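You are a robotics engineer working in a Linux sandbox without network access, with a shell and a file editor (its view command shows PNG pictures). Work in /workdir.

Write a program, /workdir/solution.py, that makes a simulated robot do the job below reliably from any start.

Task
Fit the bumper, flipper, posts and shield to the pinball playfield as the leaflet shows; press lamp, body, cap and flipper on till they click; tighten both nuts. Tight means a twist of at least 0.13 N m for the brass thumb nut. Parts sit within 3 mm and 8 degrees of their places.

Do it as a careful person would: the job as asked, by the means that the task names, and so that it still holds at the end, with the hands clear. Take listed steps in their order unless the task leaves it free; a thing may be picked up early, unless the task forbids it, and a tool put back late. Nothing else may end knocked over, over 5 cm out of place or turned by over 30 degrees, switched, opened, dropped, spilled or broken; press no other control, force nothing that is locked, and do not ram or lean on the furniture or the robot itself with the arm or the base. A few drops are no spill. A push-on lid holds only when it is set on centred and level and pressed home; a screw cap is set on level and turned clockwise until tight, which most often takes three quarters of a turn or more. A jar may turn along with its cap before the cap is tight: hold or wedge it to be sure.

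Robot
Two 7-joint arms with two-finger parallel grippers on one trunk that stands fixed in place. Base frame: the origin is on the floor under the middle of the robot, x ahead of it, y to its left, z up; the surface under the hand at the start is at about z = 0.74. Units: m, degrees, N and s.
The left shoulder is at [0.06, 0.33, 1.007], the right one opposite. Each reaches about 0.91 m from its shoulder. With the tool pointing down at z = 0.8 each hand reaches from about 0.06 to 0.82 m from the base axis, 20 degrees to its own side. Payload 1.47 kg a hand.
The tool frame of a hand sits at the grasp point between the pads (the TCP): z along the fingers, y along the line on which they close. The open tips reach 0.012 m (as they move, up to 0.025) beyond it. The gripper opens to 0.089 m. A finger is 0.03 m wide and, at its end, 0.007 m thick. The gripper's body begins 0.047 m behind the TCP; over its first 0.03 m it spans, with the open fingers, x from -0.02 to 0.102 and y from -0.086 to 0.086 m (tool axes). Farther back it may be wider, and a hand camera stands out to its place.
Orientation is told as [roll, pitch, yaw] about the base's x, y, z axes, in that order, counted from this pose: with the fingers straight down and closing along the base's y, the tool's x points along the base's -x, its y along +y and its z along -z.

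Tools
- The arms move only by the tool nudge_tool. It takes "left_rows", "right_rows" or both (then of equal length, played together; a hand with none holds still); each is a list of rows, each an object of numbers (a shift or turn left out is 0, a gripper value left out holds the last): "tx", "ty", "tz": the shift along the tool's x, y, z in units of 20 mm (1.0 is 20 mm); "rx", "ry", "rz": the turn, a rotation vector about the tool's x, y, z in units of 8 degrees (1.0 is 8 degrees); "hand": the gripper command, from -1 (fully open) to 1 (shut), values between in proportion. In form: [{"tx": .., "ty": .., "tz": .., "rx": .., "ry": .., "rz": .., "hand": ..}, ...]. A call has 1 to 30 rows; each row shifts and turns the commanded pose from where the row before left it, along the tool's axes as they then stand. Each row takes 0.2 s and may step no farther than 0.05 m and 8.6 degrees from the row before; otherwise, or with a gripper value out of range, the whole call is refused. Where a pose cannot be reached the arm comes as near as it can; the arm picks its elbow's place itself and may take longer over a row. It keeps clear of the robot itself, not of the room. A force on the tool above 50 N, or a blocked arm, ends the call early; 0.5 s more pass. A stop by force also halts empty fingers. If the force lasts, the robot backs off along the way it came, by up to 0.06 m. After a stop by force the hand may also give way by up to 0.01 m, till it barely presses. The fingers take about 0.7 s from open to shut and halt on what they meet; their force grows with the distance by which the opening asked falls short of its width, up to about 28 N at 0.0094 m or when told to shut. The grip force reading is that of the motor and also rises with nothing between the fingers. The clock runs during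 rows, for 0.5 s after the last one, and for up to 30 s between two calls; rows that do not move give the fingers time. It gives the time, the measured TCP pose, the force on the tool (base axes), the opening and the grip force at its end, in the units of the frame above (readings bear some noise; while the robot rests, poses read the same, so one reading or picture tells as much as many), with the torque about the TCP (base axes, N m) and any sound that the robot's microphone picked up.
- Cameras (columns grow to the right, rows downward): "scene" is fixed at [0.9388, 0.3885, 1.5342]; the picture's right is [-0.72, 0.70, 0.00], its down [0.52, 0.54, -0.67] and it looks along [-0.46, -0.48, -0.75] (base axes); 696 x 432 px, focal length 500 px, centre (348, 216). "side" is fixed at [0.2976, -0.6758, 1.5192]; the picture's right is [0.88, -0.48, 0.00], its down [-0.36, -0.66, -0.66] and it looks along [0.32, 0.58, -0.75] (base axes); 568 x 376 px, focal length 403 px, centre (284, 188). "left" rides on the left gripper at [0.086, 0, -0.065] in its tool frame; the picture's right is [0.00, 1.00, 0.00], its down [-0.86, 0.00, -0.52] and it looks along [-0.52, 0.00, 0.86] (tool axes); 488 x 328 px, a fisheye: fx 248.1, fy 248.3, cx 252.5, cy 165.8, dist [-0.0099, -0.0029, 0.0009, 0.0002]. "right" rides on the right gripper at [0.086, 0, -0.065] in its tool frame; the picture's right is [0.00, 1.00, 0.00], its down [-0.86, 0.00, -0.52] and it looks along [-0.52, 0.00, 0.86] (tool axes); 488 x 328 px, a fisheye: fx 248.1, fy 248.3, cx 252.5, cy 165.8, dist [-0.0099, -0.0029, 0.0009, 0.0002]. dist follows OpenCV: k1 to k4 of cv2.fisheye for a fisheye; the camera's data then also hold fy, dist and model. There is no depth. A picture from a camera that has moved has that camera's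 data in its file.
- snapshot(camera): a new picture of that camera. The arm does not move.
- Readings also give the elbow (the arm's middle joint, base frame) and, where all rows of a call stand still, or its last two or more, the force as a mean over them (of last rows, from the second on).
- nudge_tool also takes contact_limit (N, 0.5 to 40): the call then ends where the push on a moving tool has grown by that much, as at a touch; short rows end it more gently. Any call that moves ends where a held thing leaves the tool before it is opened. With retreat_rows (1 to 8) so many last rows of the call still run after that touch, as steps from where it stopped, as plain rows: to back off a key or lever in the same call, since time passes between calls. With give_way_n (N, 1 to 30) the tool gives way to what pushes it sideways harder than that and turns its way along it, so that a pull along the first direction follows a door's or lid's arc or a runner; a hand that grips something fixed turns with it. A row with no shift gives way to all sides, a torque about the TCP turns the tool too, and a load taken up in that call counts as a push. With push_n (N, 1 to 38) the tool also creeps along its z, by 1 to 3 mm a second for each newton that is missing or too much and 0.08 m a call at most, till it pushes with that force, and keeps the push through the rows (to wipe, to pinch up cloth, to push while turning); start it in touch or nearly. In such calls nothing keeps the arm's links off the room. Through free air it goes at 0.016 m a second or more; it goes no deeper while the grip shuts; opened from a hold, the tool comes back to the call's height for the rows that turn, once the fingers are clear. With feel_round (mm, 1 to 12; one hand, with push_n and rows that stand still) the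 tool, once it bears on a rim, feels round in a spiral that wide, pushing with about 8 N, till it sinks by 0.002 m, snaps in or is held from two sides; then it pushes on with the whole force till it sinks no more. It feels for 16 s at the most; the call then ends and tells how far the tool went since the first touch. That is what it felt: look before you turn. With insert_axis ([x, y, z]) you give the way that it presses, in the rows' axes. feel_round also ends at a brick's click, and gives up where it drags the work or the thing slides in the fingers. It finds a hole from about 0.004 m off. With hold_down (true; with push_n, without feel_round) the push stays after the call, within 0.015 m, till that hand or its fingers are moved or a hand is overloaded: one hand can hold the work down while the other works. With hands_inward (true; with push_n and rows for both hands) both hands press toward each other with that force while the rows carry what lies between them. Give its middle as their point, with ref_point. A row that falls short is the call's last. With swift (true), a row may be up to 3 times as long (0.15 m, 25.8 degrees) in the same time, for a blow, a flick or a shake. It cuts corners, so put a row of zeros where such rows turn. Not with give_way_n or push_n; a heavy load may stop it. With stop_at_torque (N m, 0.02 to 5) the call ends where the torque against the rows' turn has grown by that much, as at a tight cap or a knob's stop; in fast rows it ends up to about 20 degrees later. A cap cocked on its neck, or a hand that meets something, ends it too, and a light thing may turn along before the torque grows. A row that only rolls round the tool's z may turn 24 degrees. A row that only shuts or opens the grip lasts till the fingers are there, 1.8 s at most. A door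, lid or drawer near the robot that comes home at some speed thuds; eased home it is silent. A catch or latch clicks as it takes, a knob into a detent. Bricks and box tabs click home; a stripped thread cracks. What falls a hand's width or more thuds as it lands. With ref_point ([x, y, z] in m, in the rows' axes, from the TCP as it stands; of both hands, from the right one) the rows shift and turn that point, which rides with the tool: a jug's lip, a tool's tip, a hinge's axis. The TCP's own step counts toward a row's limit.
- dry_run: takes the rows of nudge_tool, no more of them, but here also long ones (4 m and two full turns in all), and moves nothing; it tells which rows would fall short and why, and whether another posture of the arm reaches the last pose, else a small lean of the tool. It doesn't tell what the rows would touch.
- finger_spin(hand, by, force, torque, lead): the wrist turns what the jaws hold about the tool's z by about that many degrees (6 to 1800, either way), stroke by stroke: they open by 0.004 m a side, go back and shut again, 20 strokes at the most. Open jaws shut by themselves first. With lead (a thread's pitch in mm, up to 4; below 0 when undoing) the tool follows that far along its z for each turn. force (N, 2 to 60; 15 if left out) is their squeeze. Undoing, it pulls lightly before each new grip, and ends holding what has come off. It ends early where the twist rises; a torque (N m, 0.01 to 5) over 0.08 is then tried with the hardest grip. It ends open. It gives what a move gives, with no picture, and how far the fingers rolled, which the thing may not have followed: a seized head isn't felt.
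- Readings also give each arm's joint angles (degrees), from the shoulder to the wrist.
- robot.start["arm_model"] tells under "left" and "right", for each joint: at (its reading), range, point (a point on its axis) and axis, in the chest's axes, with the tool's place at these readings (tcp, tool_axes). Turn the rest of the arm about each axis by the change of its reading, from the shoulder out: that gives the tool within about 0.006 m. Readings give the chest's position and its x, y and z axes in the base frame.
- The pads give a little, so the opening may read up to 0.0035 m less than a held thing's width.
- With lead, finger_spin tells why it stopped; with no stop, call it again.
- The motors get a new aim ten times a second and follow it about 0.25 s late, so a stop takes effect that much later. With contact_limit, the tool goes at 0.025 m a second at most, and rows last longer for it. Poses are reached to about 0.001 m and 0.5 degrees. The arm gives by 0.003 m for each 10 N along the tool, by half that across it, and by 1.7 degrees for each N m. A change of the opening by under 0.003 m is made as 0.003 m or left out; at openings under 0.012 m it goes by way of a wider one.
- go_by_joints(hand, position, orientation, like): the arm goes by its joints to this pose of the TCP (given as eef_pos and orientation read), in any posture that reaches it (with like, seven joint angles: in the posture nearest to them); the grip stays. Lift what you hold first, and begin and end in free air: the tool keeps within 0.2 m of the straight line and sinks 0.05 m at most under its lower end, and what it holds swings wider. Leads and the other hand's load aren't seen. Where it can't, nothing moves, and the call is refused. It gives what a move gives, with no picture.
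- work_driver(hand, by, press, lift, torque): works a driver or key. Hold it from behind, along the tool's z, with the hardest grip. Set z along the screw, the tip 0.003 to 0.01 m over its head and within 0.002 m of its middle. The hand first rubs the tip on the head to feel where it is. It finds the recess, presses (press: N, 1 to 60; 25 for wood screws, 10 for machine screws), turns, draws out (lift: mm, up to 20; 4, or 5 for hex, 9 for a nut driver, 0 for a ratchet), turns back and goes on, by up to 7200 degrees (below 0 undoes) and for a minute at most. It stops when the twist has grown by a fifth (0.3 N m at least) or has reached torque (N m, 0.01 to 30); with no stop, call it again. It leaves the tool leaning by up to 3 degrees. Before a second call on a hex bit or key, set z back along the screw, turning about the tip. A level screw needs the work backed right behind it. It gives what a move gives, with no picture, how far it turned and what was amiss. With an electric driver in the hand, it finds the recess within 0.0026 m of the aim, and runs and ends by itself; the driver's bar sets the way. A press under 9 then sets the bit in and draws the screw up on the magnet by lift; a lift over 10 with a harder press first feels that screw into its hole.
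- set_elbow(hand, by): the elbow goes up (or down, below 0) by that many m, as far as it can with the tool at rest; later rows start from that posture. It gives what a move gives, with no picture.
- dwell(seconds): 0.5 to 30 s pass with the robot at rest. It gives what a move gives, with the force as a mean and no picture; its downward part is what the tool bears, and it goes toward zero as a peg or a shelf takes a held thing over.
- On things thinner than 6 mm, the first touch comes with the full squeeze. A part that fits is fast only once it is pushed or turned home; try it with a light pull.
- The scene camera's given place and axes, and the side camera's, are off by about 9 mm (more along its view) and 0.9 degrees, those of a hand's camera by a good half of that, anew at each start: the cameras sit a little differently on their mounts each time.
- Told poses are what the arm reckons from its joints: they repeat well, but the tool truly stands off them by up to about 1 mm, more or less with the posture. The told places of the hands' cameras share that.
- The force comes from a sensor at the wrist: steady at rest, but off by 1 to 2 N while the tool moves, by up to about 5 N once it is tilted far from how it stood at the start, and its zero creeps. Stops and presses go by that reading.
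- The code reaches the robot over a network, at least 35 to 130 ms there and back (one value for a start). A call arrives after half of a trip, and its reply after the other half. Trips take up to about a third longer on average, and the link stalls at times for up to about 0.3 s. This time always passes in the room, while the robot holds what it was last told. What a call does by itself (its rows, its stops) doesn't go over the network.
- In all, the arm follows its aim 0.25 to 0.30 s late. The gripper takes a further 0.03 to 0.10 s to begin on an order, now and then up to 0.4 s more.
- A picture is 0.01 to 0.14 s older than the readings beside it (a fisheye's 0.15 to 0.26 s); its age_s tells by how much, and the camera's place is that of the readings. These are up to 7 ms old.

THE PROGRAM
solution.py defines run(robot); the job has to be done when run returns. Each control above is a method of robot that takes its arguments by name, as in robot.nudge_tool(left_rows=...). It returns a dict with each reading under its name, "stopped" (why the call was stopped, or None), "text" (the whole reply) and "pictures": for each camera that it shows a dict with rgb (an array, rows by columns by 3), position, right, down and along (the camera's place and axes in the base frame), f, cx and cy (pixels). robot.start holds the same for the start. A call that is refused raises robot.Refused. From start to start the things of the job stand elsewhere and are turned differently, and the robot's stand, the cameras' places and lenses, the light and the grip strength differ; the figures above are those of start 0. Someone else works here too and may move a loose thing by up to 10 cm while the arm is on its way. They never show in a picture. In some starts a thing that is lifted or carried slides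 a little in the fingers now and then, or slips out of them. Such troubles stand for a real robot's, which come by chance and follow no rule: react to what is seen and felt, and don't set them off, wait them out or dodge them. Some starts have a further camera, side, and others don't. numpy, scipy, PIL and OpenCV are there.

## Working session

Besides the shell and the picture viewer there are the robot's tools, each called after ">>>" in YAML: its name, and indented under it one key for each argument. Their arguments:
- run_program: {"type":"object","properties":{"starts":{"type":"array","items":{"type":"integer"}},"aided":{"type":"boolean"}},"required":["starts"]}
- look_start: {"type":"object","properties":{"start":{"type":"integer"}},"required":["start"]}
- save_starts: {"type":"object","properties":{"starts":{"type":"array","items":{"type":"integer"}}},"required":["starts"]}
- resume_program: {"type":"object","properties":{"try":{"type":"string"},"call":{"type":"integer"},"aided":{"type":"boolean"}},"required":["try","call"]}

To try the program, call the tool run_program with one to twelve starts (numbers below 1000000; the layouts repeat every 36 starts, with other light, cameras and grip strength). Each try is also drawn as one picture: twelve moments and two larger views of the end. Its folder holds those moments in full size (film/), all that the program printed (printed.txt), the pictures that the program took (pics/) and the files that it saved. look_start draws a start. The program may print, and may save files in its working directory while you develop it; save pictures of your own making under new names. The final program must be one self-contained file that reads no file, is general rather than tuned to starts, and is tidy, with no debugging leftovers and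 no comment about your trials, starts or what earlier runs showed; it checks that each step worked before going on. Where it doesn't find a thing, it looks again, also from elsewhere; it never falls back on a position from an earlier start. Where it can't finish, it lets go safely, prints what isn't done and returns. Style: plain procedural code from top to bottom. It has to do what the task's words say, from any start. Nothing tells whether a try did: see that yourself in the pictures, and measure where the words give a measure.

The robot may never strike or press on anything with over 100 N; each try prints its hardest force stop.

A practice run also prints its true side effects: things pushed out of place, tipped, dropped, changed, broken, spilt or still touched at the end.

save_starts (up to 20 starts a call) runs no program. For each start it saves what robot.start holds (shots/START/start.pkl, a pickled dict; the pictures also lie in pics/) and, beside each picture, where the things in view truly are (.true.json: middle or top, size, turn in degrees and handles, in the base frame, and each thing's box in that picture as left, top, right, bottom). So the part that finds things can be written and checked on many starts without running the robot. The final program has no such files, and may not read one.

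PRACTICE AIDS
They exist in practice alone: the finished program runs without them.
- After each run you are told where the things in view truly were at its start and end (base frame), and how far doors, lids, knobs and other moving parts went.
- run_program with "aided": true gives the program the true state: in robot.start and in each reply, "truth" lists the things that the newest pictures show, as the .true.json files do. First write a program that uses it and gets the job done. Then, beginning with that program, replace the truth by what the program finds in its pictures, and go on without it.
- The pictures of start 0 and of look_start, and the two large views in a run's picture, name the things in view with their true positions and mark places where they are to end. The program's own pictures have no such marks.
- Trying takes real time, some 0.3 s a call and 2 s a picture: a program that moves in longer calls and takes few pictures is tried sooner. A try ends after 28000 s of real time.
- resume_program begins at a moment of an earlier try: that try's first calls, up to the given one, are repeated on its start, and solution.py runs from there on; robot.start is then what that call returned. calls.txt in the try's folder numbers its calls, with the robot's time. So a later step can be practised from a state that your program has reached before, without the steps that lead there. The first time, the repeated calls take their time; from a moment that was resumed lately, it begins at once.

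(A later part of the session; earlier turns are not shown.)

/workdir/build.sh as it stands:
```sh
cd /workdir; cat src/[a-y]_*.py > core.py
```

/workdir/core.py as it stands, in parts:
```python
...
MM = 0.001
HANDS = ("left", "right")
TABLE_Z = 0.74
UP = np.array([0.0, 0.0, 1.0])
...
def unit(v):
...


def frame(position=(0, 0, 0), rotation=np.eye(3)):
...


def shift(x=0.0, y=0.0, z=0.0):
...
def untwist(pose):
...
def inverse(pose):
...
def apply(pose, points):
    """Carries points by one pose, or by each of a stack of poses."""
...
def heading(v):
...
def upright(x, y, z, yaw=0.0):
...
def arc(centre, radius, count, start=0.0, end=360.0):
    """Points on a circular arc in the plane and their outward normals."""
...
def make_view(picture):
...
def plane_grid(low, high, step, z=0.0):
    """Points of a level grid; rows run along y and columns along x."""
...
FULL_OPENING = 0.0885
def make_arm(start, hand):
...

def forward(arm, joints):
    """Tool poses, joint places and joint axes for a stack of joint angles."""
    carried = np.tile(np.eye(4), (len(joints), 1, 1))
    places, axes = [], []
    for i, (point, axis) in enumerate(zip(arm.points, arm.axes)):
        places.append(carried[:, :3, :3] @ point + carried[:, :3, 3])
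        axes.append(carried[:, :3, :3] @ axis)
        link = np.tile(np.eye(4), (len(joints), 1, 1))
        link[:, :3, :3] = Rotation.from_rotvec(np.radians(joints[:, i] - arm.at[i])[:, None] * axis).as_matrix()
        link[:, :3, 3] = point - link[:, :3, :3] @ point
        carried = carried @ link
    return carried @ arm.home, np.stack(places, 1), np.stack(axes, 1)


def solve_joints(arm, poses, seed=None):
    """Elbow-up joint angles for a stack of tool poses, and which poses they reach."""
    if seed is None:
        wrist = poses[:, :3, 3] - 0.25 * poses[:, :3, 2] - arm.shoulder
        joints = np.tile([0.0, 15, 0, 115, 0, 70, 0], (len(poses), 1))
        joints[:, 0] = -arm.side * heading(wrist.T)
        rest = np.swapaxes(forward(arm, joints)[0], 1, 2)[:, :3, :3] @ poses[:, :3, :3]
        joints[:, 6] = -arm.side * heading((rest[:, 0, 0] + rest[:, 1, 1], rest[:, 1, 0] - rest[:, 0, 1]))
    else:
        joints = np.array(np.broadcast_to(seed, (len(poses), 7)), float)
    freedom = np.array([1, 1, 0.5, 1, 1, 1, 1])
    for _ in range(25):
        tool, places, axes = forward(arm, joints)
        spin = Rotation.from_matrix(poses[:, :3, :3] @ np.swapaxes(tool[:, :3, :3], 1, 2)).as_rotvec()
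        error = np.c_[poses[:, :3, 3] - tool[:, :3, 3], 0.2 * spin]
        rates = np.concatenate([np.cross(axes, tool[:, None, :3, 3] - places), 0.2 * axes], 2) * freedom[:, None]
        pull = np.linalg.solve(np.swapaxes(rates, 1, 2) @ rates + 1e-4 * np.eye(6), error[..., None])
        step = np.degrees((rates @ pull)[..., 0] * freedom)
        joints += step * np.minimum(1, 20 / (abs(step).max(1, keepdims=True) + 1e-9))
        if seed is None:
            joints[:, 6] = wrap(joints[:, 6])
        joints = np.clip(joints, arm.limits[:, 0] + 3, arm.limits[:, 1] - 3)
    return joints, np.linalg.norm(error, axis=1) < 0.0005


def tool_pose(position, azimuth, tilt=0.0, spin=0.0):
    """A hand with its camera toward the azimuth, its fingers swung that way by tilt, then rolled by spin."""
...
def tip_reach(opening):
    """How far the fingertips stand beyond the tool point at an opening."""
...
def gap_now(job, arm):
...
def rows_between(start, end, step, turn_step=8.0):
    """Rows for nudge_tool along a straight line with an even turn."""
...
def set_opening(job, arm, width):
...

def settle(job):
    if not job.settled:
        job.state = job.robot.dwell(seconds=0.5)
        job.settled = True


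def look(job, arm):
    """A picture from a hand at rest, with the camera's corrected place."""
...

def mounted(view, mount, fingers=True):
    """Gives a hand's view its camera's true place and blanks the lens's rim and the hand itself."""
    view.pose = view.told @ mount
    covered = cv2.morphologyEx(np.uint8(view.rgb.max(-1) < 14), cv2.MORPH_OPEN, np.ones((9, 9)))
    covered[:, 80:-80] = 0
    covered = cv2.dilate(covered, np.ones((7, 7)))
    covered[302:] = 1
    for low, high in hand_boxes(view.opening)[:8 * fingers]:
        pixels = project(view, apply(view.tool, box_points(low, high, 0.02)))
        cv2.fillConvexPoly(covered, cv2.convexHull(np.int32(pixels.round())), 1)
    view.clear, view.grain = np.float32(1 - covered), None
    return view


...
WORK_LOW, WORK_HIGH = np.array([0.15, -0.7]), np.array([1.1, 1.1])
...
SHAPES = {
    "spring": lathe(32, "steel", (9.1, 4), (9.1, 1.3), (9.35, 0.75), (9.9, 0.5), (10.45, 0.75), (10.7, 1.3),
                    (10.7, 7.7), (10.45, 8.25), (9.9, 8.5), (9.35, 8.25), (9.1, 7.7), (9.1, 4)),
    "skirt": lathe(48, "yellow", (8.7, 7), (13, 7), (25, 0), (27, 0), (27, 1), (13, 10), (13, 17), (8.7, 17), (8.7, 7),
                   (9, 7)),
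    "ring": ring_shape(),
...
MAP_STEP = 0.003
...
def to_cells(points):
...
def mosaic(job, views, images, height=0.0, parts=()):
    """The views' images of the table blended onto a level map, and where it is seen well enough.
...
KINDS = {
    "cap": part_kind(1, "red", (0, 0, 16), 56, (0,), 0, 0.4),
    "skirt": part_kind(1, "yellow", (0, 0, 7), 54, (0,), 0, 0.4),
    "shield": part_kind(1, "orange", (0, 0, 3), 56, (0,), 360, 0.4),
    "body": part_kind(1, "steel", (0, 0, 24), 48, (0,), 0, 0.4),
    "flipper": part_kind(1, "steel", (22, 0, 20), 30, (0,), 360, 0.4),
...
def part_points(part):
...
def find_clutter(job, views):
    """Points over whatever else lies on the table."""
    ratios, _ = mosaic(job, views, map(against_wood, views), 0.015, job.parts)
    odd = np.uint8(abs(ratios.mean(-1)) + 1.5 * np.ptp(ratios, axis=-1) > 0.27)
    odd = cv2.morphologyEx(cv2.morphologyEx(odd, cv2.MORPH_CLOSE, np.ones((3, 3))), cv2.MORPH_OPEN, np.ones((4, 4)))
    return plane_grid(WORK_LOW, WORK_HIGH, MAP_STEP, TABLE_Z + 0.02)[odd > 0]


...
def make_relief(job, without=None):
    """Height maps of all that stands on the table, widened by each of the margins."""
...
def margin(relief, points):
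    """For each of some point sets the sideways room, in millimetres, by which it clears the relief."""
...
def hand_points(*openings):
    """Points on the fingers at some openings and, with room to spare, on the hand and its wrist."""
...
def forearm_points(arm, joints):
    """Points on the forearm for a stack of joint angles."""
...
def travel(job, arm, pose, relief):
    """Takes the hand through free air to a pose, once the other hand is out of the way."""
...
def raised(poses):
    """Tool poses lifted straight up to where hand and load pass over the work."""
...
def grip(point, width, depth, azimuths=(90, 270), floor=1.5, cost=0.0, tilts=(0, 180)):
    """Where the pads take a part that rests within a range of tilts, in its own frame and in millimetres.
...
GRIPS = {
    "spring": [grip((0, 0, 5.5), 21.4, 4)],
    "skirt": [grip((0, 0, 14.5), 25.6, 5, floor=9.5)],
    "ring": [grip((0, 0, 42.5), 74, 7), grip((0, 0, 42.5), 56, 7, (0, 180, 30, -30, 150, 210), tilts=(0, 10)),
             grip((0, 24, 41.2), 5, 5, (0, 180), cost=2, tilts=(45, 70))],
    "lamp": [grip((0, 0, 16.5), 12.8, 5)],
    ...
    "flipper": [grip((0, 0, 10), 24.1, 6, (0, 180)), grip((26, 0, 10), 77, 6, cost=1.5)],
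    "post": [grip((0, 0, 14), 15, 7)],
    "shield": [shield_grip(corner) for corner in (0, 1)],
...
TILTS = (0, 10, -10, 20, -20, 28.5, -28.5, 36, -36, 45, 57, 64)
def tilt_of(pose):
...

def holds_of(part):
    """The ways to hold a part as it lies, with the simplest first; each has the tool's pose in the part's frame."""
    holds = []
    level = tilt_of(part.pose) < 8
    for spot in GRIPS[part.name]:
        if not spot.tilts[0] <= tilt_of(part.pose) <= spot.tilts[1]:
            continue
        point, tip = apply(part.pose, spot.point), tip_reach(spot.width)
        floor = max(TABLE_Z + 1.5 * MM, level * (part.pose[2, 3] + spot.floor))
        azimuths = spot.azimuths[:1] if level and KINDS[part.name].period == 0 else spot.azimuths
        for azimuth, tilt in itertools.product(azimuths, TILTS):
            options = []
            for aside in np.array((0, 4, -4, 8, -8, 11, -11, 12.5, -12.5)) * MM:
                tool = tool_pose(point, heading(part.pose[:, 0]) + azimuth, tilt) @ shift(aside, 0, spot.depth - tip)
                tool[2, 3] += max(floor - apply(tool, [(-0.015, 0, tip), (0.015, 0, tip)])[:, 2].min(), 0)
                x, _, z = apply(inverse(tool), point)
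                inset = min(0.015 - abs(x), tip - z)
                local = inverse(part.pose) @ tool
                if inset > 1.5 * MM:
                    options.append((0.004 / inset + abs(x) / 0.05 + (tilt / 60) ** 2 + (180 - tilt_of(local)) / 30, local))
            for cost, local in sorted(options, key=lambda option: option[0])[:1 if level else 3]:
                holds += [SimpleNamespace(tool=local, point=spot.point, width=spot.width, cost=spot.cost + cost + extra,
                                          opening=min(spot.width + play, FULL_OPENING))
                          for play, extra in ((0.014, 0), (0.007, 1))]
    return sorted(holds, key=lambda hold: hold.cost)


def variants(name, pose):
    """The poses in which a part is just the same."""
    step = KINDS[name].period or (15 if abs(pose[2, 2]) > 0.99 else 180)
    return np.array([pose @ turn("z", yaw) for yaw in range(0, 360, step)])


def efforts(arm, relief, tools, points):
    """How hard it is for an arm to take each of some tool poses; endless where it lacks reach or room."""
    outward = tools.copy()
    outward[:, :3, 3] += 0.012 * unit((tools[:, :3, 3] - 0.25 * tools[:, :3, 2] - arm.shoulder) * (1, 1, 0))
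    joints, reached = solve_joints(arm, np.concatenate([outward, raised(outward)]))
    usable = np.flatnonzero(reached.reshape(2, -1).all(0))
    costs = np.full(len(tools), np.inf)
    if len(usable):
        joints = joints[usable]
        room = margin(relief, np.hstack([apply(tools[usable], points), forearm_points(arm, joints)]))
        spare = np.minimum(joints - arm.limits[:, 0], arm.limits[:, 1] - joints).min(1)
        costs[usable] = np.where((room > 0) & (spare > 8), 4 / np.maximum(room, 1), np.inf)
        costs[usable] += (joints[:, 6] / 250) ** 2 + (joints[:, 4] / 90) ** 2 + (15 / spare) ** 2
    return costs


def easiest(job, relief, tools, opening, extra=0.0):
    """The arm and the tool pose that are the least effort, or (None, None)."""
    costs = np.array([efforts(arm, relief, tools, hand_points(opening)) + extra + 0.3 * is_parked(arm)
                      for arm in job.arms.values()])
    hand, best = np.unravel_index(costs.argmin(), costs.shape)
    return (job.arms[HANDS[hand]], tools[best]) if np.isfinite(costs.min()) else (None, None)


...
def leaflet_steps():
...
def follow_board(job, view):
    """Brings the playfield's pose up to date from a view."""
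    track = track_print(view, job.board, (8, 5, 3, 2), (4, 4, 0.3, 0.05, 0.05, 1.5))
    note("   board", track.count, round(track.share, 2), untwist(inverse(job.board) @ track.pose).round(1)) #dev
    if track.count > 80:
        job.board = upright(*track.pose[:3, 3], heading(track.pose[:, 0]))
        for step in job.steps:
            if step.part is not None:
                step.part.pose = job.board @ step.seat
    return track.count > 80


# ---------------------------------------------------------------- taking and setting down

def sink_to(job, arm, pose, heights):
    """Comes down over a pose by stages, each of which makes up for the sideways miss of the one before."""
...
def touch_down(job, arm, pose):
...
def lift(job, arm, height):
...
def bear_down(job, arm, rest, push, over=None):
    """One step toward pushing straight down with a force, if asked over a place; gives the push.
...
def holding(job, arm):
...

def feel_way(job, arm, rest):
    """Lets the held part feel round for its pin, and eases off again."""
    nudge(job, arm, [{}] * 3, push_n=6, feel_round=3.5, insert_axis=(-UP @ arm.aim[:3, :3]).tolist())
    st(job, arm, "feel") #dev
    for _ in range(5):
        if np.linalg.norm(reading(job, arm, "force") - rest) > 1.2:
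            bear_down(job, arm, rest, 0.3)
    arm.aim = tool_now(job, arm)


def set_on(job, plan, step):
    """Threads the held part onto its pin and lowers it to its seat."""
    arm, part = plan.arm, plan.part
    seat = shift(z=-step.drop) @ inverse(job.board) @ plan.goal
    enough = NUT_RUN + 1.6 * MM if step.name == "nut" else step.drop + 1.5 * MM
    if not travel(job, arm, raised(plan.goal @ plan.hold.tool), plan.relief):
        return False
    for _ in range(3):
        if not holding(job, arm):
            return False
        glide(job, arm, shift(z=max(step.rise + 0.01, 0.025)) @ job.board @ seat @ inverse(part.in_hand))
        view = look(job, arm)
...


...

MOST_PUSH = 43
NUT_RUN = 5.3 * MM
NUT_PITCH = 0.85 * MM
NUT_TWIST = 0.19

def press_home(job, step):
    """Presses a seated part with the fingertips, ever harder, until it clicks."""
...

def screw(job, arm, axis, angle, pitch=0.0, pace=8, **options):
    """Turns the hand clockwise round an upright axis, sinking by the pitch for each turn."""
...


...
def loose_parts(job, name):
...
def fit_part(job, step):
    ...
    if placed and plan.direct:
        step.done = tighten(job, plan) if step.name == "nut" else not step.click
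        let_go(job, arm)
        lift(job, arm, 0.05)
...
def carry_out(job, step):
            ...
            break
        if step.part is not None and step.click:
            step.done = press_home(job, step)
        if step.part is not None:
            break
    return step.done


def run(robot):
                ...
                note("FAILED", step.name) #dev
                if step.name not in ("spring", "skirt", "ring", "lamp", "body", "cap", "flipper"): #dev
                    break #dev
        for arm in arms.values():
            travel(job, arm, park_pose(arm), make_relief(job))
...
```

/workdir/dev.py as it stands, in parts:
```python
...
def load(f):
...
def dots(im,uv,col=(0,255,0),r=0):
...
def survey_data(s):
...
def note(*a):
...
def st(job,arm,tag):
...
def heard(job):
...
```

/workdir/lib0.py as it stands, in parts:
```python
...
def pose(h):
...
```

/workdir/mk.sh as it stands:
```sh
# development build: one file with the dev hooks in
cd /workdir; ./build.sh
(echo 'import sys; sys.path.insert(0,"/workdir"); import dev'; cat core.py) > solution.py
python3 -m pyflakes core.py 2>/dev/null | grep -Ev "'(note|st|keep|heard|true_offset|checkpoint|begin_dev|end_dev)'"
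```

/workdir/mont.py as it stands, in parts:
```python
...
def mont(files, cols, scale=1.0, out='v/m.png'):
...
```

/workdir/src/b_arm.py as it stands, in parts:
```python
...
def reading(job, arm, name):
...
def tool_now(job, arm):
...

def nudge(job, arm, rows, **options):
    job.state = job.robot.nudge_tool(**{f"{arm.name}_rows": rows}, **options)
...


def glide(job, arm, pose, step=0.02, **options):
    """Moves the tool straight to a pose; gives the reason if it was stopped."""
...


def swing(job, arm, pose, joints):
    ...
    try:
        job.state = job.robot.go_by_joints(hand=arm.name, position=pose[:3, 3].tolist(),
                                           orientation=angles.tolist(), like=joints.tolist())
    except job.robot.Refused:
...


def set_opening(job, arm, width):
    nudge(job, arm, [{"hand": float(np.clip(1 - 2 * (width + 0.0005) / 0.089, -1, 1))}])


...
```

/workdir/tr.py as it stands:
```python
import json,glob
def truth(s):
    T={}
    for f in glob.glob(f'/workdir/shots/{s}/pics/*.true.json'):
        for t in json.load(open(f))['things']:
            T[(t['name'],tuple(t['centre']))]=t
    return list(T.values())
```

```bash
cd /workdir; cat > ed.py <<'E'
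def sub(p,a,b,new):
    "replaces from the text a up to (not including) b; b None = to the end"
    p='/workdir/src/'+p+'.py'; s=open(p).read(); assert s.count(a)==1,(a,s.count(a)); i=s.index(a); j=len(s) if b is None else s.index(b,i+len(a))
    open(p,'w').write(s[:i]+new+s[j:])
def rep(p,a,new,n=1):
    p='/workdir/src/'+p+'.py'; s=open(p).read(); assert s.count(a)==n,(a,s.count(a)); open(p,'w').write(s.replace(a,new))
E
python3 - <<'E'
from ed import *
sub('b_arm','def nudge(','def glide','''def call(job, control, **arguments):
    """Uses one of the robot's controls and listens for a click; gives the reason if it was stopped."""
    job.state = getattr(job.robot, control)(**arguments)
    job.settled = control in ("dwell", "snapshot")
    job.clicked |= "snap" in job.state["text"].partition("heard:")[2].partition("\\n")[0]
    heard(job) #dev
    return job.state["stopped"]


def nudge(job, arm, rows, **options):
    return call(job, "nudge_tool", **{f"{arm.name}_rows": rows}, **options)


''')
sub('b_arm','    try:\n        job.state = job.robot.go_by','def set_opening','''    try:
        stopped = call(job, "go_by_joints", hand=arm.name, position=pose[:3, 3].tolist(),
                       orientation=angles.tolist(), like=joints.tolist())
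    except job.robot.Refused as e: #dev
        note("   refused", reading(job, arm, "joint angles"), joints.round(), str(e)[:150]) #dev
        return False #dev
    except job.robot.Refused:
        return False
    arm.aim = tool_now(job, arm) if stopped else pose
    return not stopped


def home_in(job, arm, pose):
    """Makes up for what the tool, in free air, misses a pose by."""
    for _ in range(2):
        if abs(untwist(inverse(pose) @ tool_now(job, arm))).max() > 0.5:
            glide(job, arm, pose @ inverse(tool_now(job, arm)) @ arm.aim)
    arm.aim = pose


''')
E
grep -n "snapshot" -B6 -A3 src/b_arm.py | tail -16; python3 - <<'E'
import pickle
d=pickle.load(open('/workdir/shots/0/start.pkl','rb')); print(d.keys())
E
grep -rn "heard" runs/*/log.txt | sed -E 's/.*(heard[^]]*).*/\1/' | cut -c1-40 | sort | uniq -c; grep -ln "snapshot" runs/00[1-5]*/calls.txt | head -3; grep -n -i -A6 "snap" runs/00[1-4]*/printed.txt | cut -c1-200 | head -20
```

```text
115-    job.state = getattr(job.robot, control)(**arguments)
116:    job.settled = control in ("dwell", "snapshot")
117-    job.clicked |= "snap" in job.state["text"].partition("heard:")[2].partition("\n")[0]
118-    heard(job) #dev
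119-    return job.state["stopped"]
--
167-        job.settled = True
168-
169-
170-def look(job, arm):
171-    """A picture from a hand at rest, with the camera's corrected place."""
172-    settle(job)
173:    return hand_view(job, arm, job.robot.snapshot(camera=arm.name)["pictures"][arm.name])
174-
175-
176-def hand_view(job, arm, picture):
dict_keys(['stopped', 'text', 'clock', 'left_eef_pos', 'left_orientation', 'left_force', 'left_ft_torque', 'left_opening', 'left_finger_force', 'left_joint angles', 'left_elbow', 'right_eef_pos', 'right_orientation', 'right_force', 'right_ft_torque', 'right_opening', 'right_finger_force', 'right_joint angles', 'right_elbow', 'chest position', 'chest axes', 'pictures', 'arm_model'])
     13 heard: snap'
      3 heard: snap', 'stops so far: 1'
      1 heard: snap', 'stops so far: 1', 'stoppe
runs/003_start0/calls.txt
runs/004_start0/calls.txt
runs/005_start0/calls.txt
```

```bash
cd /workdir; python3 - <<'E'
from ed import *
rep('b_arm','job.state = getattr(job.robot, control)(**arguments)','job.state = {**job.state, **getattr(job.robot, control)(**arguments)}')
sub('b_arm','def settle','def mounted','''def look(job, arm):
    """A picture from a hand at rest, with the camera's corrected place."""
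    if not job.settled:
        call(job, "dwell", seconds=0.5)
    call(job, "snapshot", camera=arm.name)
    view = make_view(job.state["pictures"][arm.name])
    view.hand, view.tool, view.opening = arm.name, tool_now(job, arm), gap_now(job, arm)
    return mounted(view, arm.mount)


''')
sub('j_hand','def feel_way','def set_on','''def feel_way(job, arm, rest):
    """Frees a held part that has caught on its pin: by a light push, or else by feeling round."""
    caught = tool_now(job, arm)[2, 3]
    for push in (4, 6):
        bear_down(job, arm, rest, push)
    st(job, arm, "shove") #dev
    if tool_now(job, arm)[2, 3] > caught - 2 * MM:
        nudge(job, arm, [{}] * 3, push_n=6, feel_round=3, insert_axis=(-UP @ arm.aim[:3, :3]).tolist())
        st(job, arm, "feel") #dev
    for _ in range(5):
        if np.linalg.norm(reading(job, arm, "force") - rest) > 1.2:
            bear_down(job, arm, rest, 0.3)
    arm.aim = tool_now(job, arm)


''')
sub('j_hand','def press_home','def screw','''def press(job, arm, over, most):
    """Pushes down over a place, ever harder and at last with a small circling, until there is a click."""
    start, rest, push = tool_now(job, arm), reading(job, arm, "force"), 0.0
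    eased = arm.aim
    circling = list(arc((0, 0), 2 * MM, 6)[0]) * (most == MOST_PUSH)
    for aside in [0.0] * int(most / 4 + 1) + circling:
        if job.clicked or np.linalg.norm((tool_now(job, arm) - start)[:3, 3]) > 4.5 * MM:
            break
        push = bear_down(job, arm, rest, min(push + 5, most), over + aside)
        st(job, arm, "push") #dev
    note("   pressed", round(push), job.clicked) #dev
    glide(job, arm, eased, 0.003)
    st(job, arm, "eased") #dev


def press_home(job, step):
    """Presses a seated part with the fingertips."""
    opening = 0.036 if step.name == "body" else 0.0
    relief = make_relief(job, step.part)
    top = apply(step.seat, (0, 0, SHAPES[step.name].points[:, 2].max() + MM))
    angles = list(itertools.product(range(0, 360, 15), (0, 12, 24, 36)))
    tools = np.array([tool_pose(top, azimuth, tilt) @ shift(0.0145 * (tilt > 0), 0, -tip_reach(opening))
                      for azimuth, tilt in angles])
    arm, tool = easiest(job, relief, shift(z=0.005) @ job.board @ tools, opening, np.array(angles)[:, 1] / 6)
    if arm is None or not travel(job, arm, raised(tool), make_relief(job)):
        return
    tool = inverse(job.board) @ shift(z=-0.005) @ tool
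    set_opening(job, arm, opening)
    glide(job, arm, shift(z=0.03) @ job.board @ tool)
    if follow_board(job, look(job, arm)):
        tool = job.board @ tool
        touched = touch_down(job, arm, shift(z=-0.005) @ sink_to(job, arm, tool, (0.012, 0.006)))
        st(job, arm, "top") #dev
        if touched and tool_now(job, arm)[2, 3] - tool[2, 3] < 0.003:
            press(job, arm, tool[:2, 3], MOST_PUSH)
        lift(job, arm, 0.05)


''')
sub('j_hand','def screw',None,'''def screwed(pose, axis, angle, depth=0.0):
    """A pose turned clockwise round an upright axis and lowered."""
    return frame(axis) @ upright(0, 0, -depth, -angle) @ frame(-axis) @ pose


def screw(job, arm, axis, angle, depth=0.0, pace=8, **options):
    """Turns the hand clockwise round an upright axis while it sinks; gives the angle that it went."""
    count = int(abs(angle) / pace - 1e-6) + 1
    row = rows_between(arm.aim, screwed(arm.aim, axis, angle / count, depth / count), 1, pace + 0.1)
    aim = screwed(arm.aim, axis, angle, depth)
    arm.aim = tool_now(job, arm) if nudge(job, arm, row * count, swift=pace > 8, **options) else aim
    return angle - (heading(arm.aim[:, 1]) - heading(aim[:, 1]) + 60) % 360 + 60


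def twist_now(job, arm, axis):
    """The twist on the hand round an upright axis, as the mean of some readings."""
    twists = []
    for _ in range(3):
        call(job, "dwell", seconds=0.5)
        lever = reading(job, arm, "eef_pos") - axis
        twists.append((reading(job, arm, "ft_torque") + np.cross(lever, reading(job, arm, "force")))[2])
    note("     twists", np.round(twists, 3), reading(job, arm, "force")) #dev
    return np.mean(twists)


def tighten(job, plan, step):
    """Runs the held nut down its stud stroke by stroke and twists it tight."""
    arm, nut = plan.arm, plan.part
    axis = (job.board @ step.seat)[:3, 3]
    top = tool_now(job, arm)
    top[:3, 3] += axis + NUT_RUN * UP - apply(top, nut.in_hand[:3, 3] * (1, 0, 1))
    opening = nut.hold.width + 0.007
    yaws = np.arange(-240, 241, 8)
    costs = efforts(arm, plan.relief, np.array([screwed(top, axis, yaw) for yaw in yaws]), hand_points(opening))
    barred = yaws[~np.isfinite(costs)]
    first = max([-128, *barred[barred < 0]]) + 8
    last = min([first + 248, *barred[barred > 0]]) - 8
    pace = 20 if tilt_of(top) > 178 else 8
    note("   strokes", first, last, pace) #dev
    at = depth = twist = 0.0
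    arm.aim = tool_now(job, arm)
    glide(job, arm, top)
    while twist < NUT_TWIST and depth < 1.5 * NUT_RUN and holding(job, arm):
        sink = (last - at) / 360 * NUT_PITCH
        stroke = screw(job, arm, axis, last - at, sink * (depth < NUT_RUN), pace if depth + sink < 0.8 * NUT_RUN else 8,
                       stop_at_torque=0.08)
        snug = job.state["stopped"]
        at, depth = at + stroke, depth + max(stroke, 60) / 360 * NUT_PITCH
        st(job, arm, f"stroke {depth / NUT_PITCH:.2f}") #dev
        set_opening(job, arm, opening)
        at += screw(job, arm, axis, first - at, pace=pace)
        home_in(job, arm, screwed(top, axis, at, min(depth, NUT_RUN)))
        rest = twist_now(job, arm, axis) if snug else 0.0
        set_opening(job, arm, 0)
        while snug and twist < NUT_TWIST and at < min(first + 50, last):
            at += screw(job, arm, axis, np.clip((NUT_TWIST - twist) * 50, 2.5, 8))
            twist = twist_now(job, arm, axis) - rest
            note(f"     twist {at - first:.1f} {twist:.3f}") #dev
    note(f"   tight {twist:.3f} turns {depth / NUT_PITCH:.2f} +{at - first:.0f}") #dev
    return twist >= NUT_TWIST and depth > 0.7 * NUT_RUN
''')
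rep('k_run','''        step.done = tighten(job, plan) if step.name == "nut" else not step.click
''','''        if step.click:
            press(job, arm, tool_now(job, arm)[:2, 3], GRIP_PUSH)
        step.done = tighten(job, plan, step) if step.name == "nut" else job.clicked or not step.click
''')
rep('k_run','''        if step.part is not None and step.click:
            step.done = press_home(job, step)
        if step.part is not None:
            break
''','''        if step.part is not None:
            break
    for _ in range(3):
        if step.part is not None and step.click and not step.done:
            press_home(job, step)
            step.done = job.clicked
''')
rep('j_hand','MOST_PUSH = 43\n','GRIP_PUSH = 20\nMOST_PUSH = 41\n')
E
sh mk.sh; python3 t25.py 1 4 7
```

```text
1 lamp:l 5.6 0/90(1s); flipper:STAGE r 2.4 20/20(10s); shield:NONE(2s); nut:r 4.2 36/36(0s)
4 ring:l 5.5 0/57(2s); lamp:l 6.1 64/-26(2s); shield:NONE(2s)
7 spring:r 4.3 10/10(1s); lamp:l 5.3 64/-26(1s); cap:NONE(3s); post:NONE(3s); shield:r 5.0 -0/0(1s)
```

```bash
cd /workdir; cat > t30.py <<'E'
from dev import *
from tr import truth
st0=pickle.load(open('shots/0/start.pkl','rb'))
ims=[]
for s in map(int,sys.argv[1:]):
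    job=pickle.load(open(f'v/job{s}.pkl','rb')); job.arms={h:make_arm(st0,h) for h in HANDS}; job.steps=leaflet_steps()
    o,vs=survey_data(s)
    m,_=mosaic(job,vs,[v.rgb for v in vs],0.01)
    im=cv2.resize(m.astype(np.uint8)[...,::-1],None,fx=3,fy=3)
    dots(im,to_cells(job.clutter)*3+1,(0,0,255),0)
    for p in job.parts: dots(im,to_cells(part_points(p))*3+1,(0,255,0),0)
    y=int((job.board[1,3]-WORK_LOW[1])*1000)
    ims.append(im[max(y-500,0):y+500,100:800][::-1].copy())
mont(ims,3)
E
python3 t30.py 1 4 7
```

```text
(no output)
```

View /workdir/v/m.png

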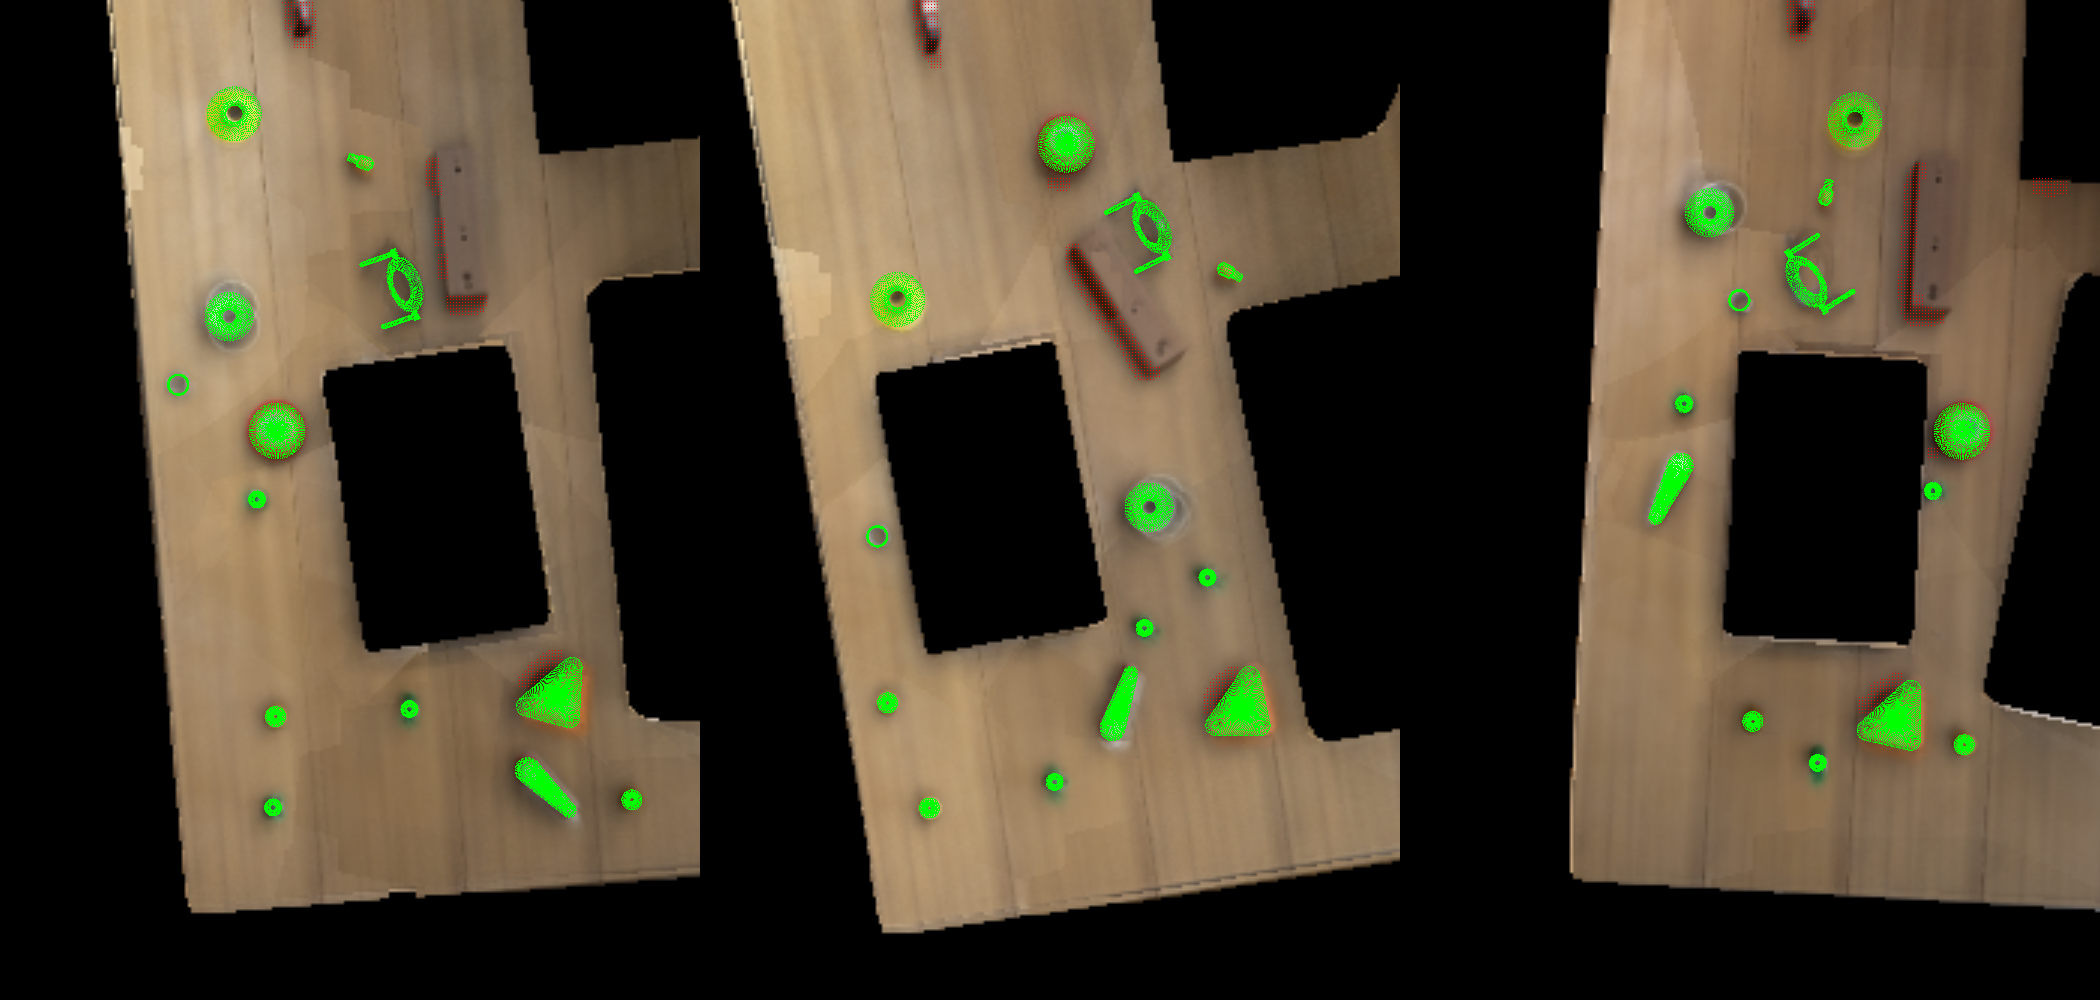

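```bash
cd /workdir; cat > t31.py <<'E'
from dev import *
st0=pickle.load(open('shots/0/start.pkl','rb'))
s=int(sys.argv[1]); job=pickle.load(open(f'v/job{s}.pkl','rb')); job.arms={h:make_arm(st0,h) for h in HANDS}; job.steps=leaflet_steps()
print('board',job.board[:3,3],heading(job.board[:,0]),[ (l[:2,3],heading(l[:,0])) for l in job.leaflets])
for name in sys.argv[2:]:
  for sp in job.steps:
    if sp.name==name: break
    if sp.part is None: sp.part=loose_parts(job,sp.name)[0]; sp.part.pose=job.board@sp.seat
  part=max(loose_parts(job,name),key=lambda p:p.pose[0,3]); print(name,part.pose[:3,3],apply(inverse(job.board),part.pose[:3,3]))
  relief=make_relief(job,part); starts=variants(name,part.pose) if abs(part.pose[2,2])>0.99 else part.pose[None]
  for hold in holds_of(part):
    if hold.opening-hold.width>0.01: continue
    o=[]
    for arm in job.arms.values():
        T=starts@hold.tool; q,ok=solve_joints(arm,T); ok2=solve_joints(arm,raised(T))[1]
        P=hand_points(hold.width,hold.opening)
        f=margin(relief,apply(T,P[P[:,2]>-0.035]))>0; b=margin(relief,apply(T,P[P[:,2]<=-0.035]))>0
        o.append(''.join('.' if not k else 'r' if not k2 else 'F' if not x else 'B' if not y else '+' for k,k2,x,y in zip(ok,ok2,f,b)))
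    if set(''.join(o))!={'.'}: print(round(np.degrees(np.arcsin((part.pose@hold.tool)[2,0]))),(apply(inverse(hold.tool),hold.point)*1e3).round(),*o)
E
python3 t31.py 7 cap post
```

```text
board [ 0.672 -0.077  0.775] -93.04057192432789 [(array([ 0.888, -0.067]), np.float64(-12.0)), (array([0.891, 0.464]), np.float64(-2.0))]
cap [ 0.811 -0.011  0.74 ] [-0.074  0.135 -0.035]
28 [-4.  0. 17.] ...............rFFr..... ..................BBBF..
-28 [ 4. -0. 17.] ...rFFr................. ......BBBF..............
36 [-8. -0. 17.] ..............FFFBB..... .................BBBFFF.
-36 [ 8. -0. 17.] ..FFFBB................. .....BBBFFF.............
45 [-8.  0. 17.] ..............FFFFBB.... .................FBBFFF.
57 [-8.  0. 17.] .............FFFFFFF.... ................FFFFFFFF
64 [-8. -0. 17.] .............FFFFFFF.... ................FFFFFFFF
post [ 0.781 -0.07   0.74 ] [-0.013  0.109 -0.035]
10 [ 0.  0. 18.] ........................ ..................rrr...
-10 [-0. -0. 18.] ........................ ......r.r...............
20 [-0. -0. 18.] ........................ ................rFFFFFFr
-20 [ 0.  0. 18.] ........................ ....rFF.FFFr............
29 [-0. -0. 19.] ...............FFFr..... ...............rFFFFFFFF
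-29 [ 0. -0. 19.] ...F.Fr................. ...rFFFFFFFF............
36 [-4.  0. 18.] ..............FFFFF..... ...............FFFFFFFFF
-36 [ 4. -0. 18.] ..FF.FF................. ...FFFFFFFFF............
45 [-4.  0. 18.] .............FFFFFFF.... ...............FFFFFFFFF
57 [-4.  0. 18.] .............FFFFFFF.... ...............FFFFFFFFF
64 [-4.  0. 18.] .............FFFFFFF.... ...............FFFFFFFFF
```

```bash
cd /workdir; python3 - <<'E'
from ed import *
sub('b_arm','def forward','def solve_joints','''def forward(arm, joints):
    """Tool poses, joint places and joint axes for a stack of joint angles."""
    angles = np.radians(joints - arm.at)[..., None, None]
    cross = np.cross(np.eye(3), arm.axes[:, None])
    links = np.zeros((len(joints), 7, 4, 4))
    links[..., :3, :3] = np.sin(angles) * cross + (1 - np.cos(angles)) * (cross @ cross)
    links[..., :3, 3:] = -links[..., :3, :3] @ arm.points[..., None]
    carried = np.stack(list(itertools.accumulate(np.swapaxes(links + np.eye(4), 0, 1), np.matmul)), 1)
    places = carried[..., :3, :3] @ arm.points[..., None] + carried[..., :3, 3:]
    return carried[:, 6] @ arm.home, places[..., 0], (carried[..., :3, :3] @ arm.axes[..., None])[..., 0]


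''')
rep('b_arm','''        rates = np.conc''','''        if abs(error).max() < 1e-5:
            break
        rates = np.conc''')
sub('h_plan','def holds_of','def variants','''def holds_of(part):
    """The ways to hold a part as it lies, with the simplest first; each has the tool's pose in the part's frame."""
    holds = []
    level = tilt_of(part.pose) < 8
    for spot in GRIPS[part.name]:
        if not spot.tilts[0] <= tilt_of(part.pose) <= spot.tilts[1]:
            continue
        point, tip = apply(part.pose, spot.point), tip_reach(spot.width)
        floor = max(TABLE_Z + 1.5 * MM, level * (part.pose[2, 3] + spot.floor))
        azimuths = spot.azimuths[:1] if level and KINDS[part.name].period == 0 else spot.azimuths
        for azimuth, tilt in itertools.product(azimuths, TILTS):
            options, taken = [], []
            for aside in np.array((0, 4, -4, 8, -8, 10.5, -10.5, 12.5, -12.5)) * MM:
                tool = tool_pose(point, heading(part.pose[:, 0]) + azimuth, tilt) @ shift(aside, 0, spot.depth - tip)
                tool[2, 3] += max(floor - apply(tool, [(-0.015, 0, tip), (0.015, 0, tip)])[:, 2].min(), 0)
                x, _, z = apply(inverse(tool), point)
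                inset = min(0.015 - abs(x), tip - z)
                local = inverse(part.pose) @ tool
                if inset > 1.5 * MM:
                    cost = 0.004 / inset + abs(x) / 0.02 + (tilt / 60) ** 2 + (180 - tilt_of(local)) / 30
                    options.append((spot.cost + cost, x, local))
            for cost, x, local in sorted(options, key=lambda option: option[0]):
                if all(abs(x - other) > 6 * MM for other in taken):
                    taken.append(x)
                    holds += [SimpleNamespace(tool=local, point=spot.point, width=spot.width, cost=cost + extra,
                                              opening=min(spot.width + play, FULL_OPENING))
                              for play, extra in ((0.014, 0), (0.007, 1))]
    return sorted(holds, key=lambda hold: hold.cost)


''')
sub('h_plan','def efforts','def easiest','''def efforts(arm, relief, tools, points):
    """How hard it is for an arm to take each of some tool poses; endless where it lacks reach or room."""
    costs = np.full(len(tools), np.inf)
    wrists = tools[:, :3, 3] - 0.25 * tools[:, :3, 2] - arm.shoulder
    usable = np.flatnonzero(np.linalg.norm(wrists, axis=1) < 0.73)
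    usable = usable[margin(relief, apply(tools[usable], points[::7])) > 0]
    if len(usable):
        outward = tools[usable]
        outward[:, :3, 3] += 0.012 * unit(wrists[usable] * (1, 1, 0))
        joints, reached = solve_joints(arm, np.concatenate([outward, raised(outward)]))
        reached = reached.reshape(2, -1).all(0)
        joints, usable = joints[:len(usable)][reached], usable[reached]
    if len(usable):
        room = margin(relief, np.hstack([apply(tools[usable], points), forearm_points(arm, joints)]))
        spare = np.minimum(joints - arm.limits[:, 0], arm.limits[:, 1] - joints).min(1)
        costs[usable] = np.where((room > 0) & (spare > 8), 4 / np.maximum(room, 1), np.inf)
        costs[usable] += (joints[:, 6] / 250) ** 2 + (joints[:, 4] / 90) ** 2 + (15 / spare) ** 2
    return costs


''')
rep('h_plan','"post": [grip((0, 0, 14), 15, 7)],','"post": [grip((0, 0, 14), 15, 7), grip((0, 0, 20.5), 13, 3.5, floor=16.5, cost=2)],')
rep('f_find','''    return plane_grid(WORK_LOW, WORK_HIGH, MAP_STEP, TABLE_Z + 0.02)[odd > 0]''','''    points = plane_grid(WORK_LOW, WORK_HIGH, MAP_STEP, TABLE_Z + 0.02)[odd > 0]
    for shield in (part for part in job.parts if part.name == "shield"):
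        rest = shield.pose[:3, 3] + plane_grid((-0.014, -0.014), (0.015, 0.015), 2 * MM, -0.008).reshape(-1, 3)
        points = np.vstack([points[np.linalg.norm(points - shield.pose[:3, 3], axis=1) > 0.055], rest])
    return points''')
E
./build.sh; cat t29.py; (python3 t29.py 1 4 >/dev/null; python3 t25.py 1 4 7) & python3 t25.py 6 8 11; wait
```

```text
from dev import *
from tr import truth
builtins.note=lambda *a:None
for s in map(int,sys.argv[1:]):
    o,vs=survey_data(s); job=pickle.load(open(f'v/job{s}.pkl','rb')); job.parts=[]; t0=time.time()
    find_parts(job,vs,KINDS); T=o['truth']+truth(s); out=[]
    for p in job.parts:
        e=min(np.linalg.norm(apply(q,KINDS[p.name].middle)-middle_of(p)) for t in T if t['name']==NAMES[p.name] for q in truth_poses(t))
        if e>0.003: out.append((p.name,round(e*1e3)))
    print(s,len(job.parts),out,round(time.time()-t0),flush=True)
    job.clutter=find_clutter(job,vs)
    pickle.dump(job,open(f'v/job{s}.pkl','wb'))
    im=mosaic(job,vs,(v.rgb for v in vs),0.015)[0].clip(0,255).astype(np.uint8)[...,::-1].copy()
    m=np.zeros(im.shape[:2],np.uint8); c=np.int32(to_cells(job.clutter).round()); m[c[:,1],c[:,0]]=1
    cv2.drawContours(im,cv2.findContours(m,cv2.RETR_LIST,cv2.CHAIN_APPROX_NONE)[0],-1,(255,0,255),1)
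    y=int(to_cells(job.board[:3,3])[1]); cv2.imwrite(f'v/cl{s}.png',np.rot90(im[max(y-160,0):y+170,35:275])[:,::-1])
6 lamp:STAGE l 6.9 28/29(5s); lamp:l 5.2 64/-26(0s)
1 lamp:l 5.9 0/90(0s); flipper:STAGE r 2.6 20/20(6s); shield:r 5.5 29/28(0s); nut:r 4.4 36/36(0s)
4 ring:l 5.5 0/57(0s); lamp:l 6.5 64/-26(0s); flipper:l 3.8 -29/-28(1s); shield:NONE(1s)
7 spring:r 4.6 10/10(1s); lamp:l 5.7 64/-26(0s); cap:r 10.1 36/36(0s); post:r 4.9 20/20(0s); shield:r 4.0 -0/0(0s)
8 ring:NONE(8s); lamp:STAGE r 5.9 -10/-10(9s); lamp:l 5.9 0/90(0s); shield:r 3.8 0/0(0s)
11 lamp:STAGE l 5.0 20/20(5s); lamp:l 4.9 64/-26(0s); post:r 5.8 57/57(0s); shield:l 3.9 20/20(1s); nut:r 5.1 45/45(1s); nut:l 5.4 45/45(1s)Traceback (most recent call last):
  File "/workdir/t29.py", line 6, in <module>
    find_parts(job,vs,KINDS); T=o['truth']+truth(s); out=[]
    ~~~~~~~~~~^^^^^^^^^^^^^^
  File "/workdir/core.py", line 973, in find_parts
    kind = KINDS[name]
           ~~~~~^^^^^^
TypeError: unhashable type: 'dict'
```

```bash
cd /workdir; python3 - <<'E'
from ed import *
rep('k_run','''                if step.name not in ("spring", "skirt", "ring", "lamp", "body", "cap", "flipper"): #dev
                    break #dev
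''','')
E
sh mk.sh
```

```text
(no output)
```

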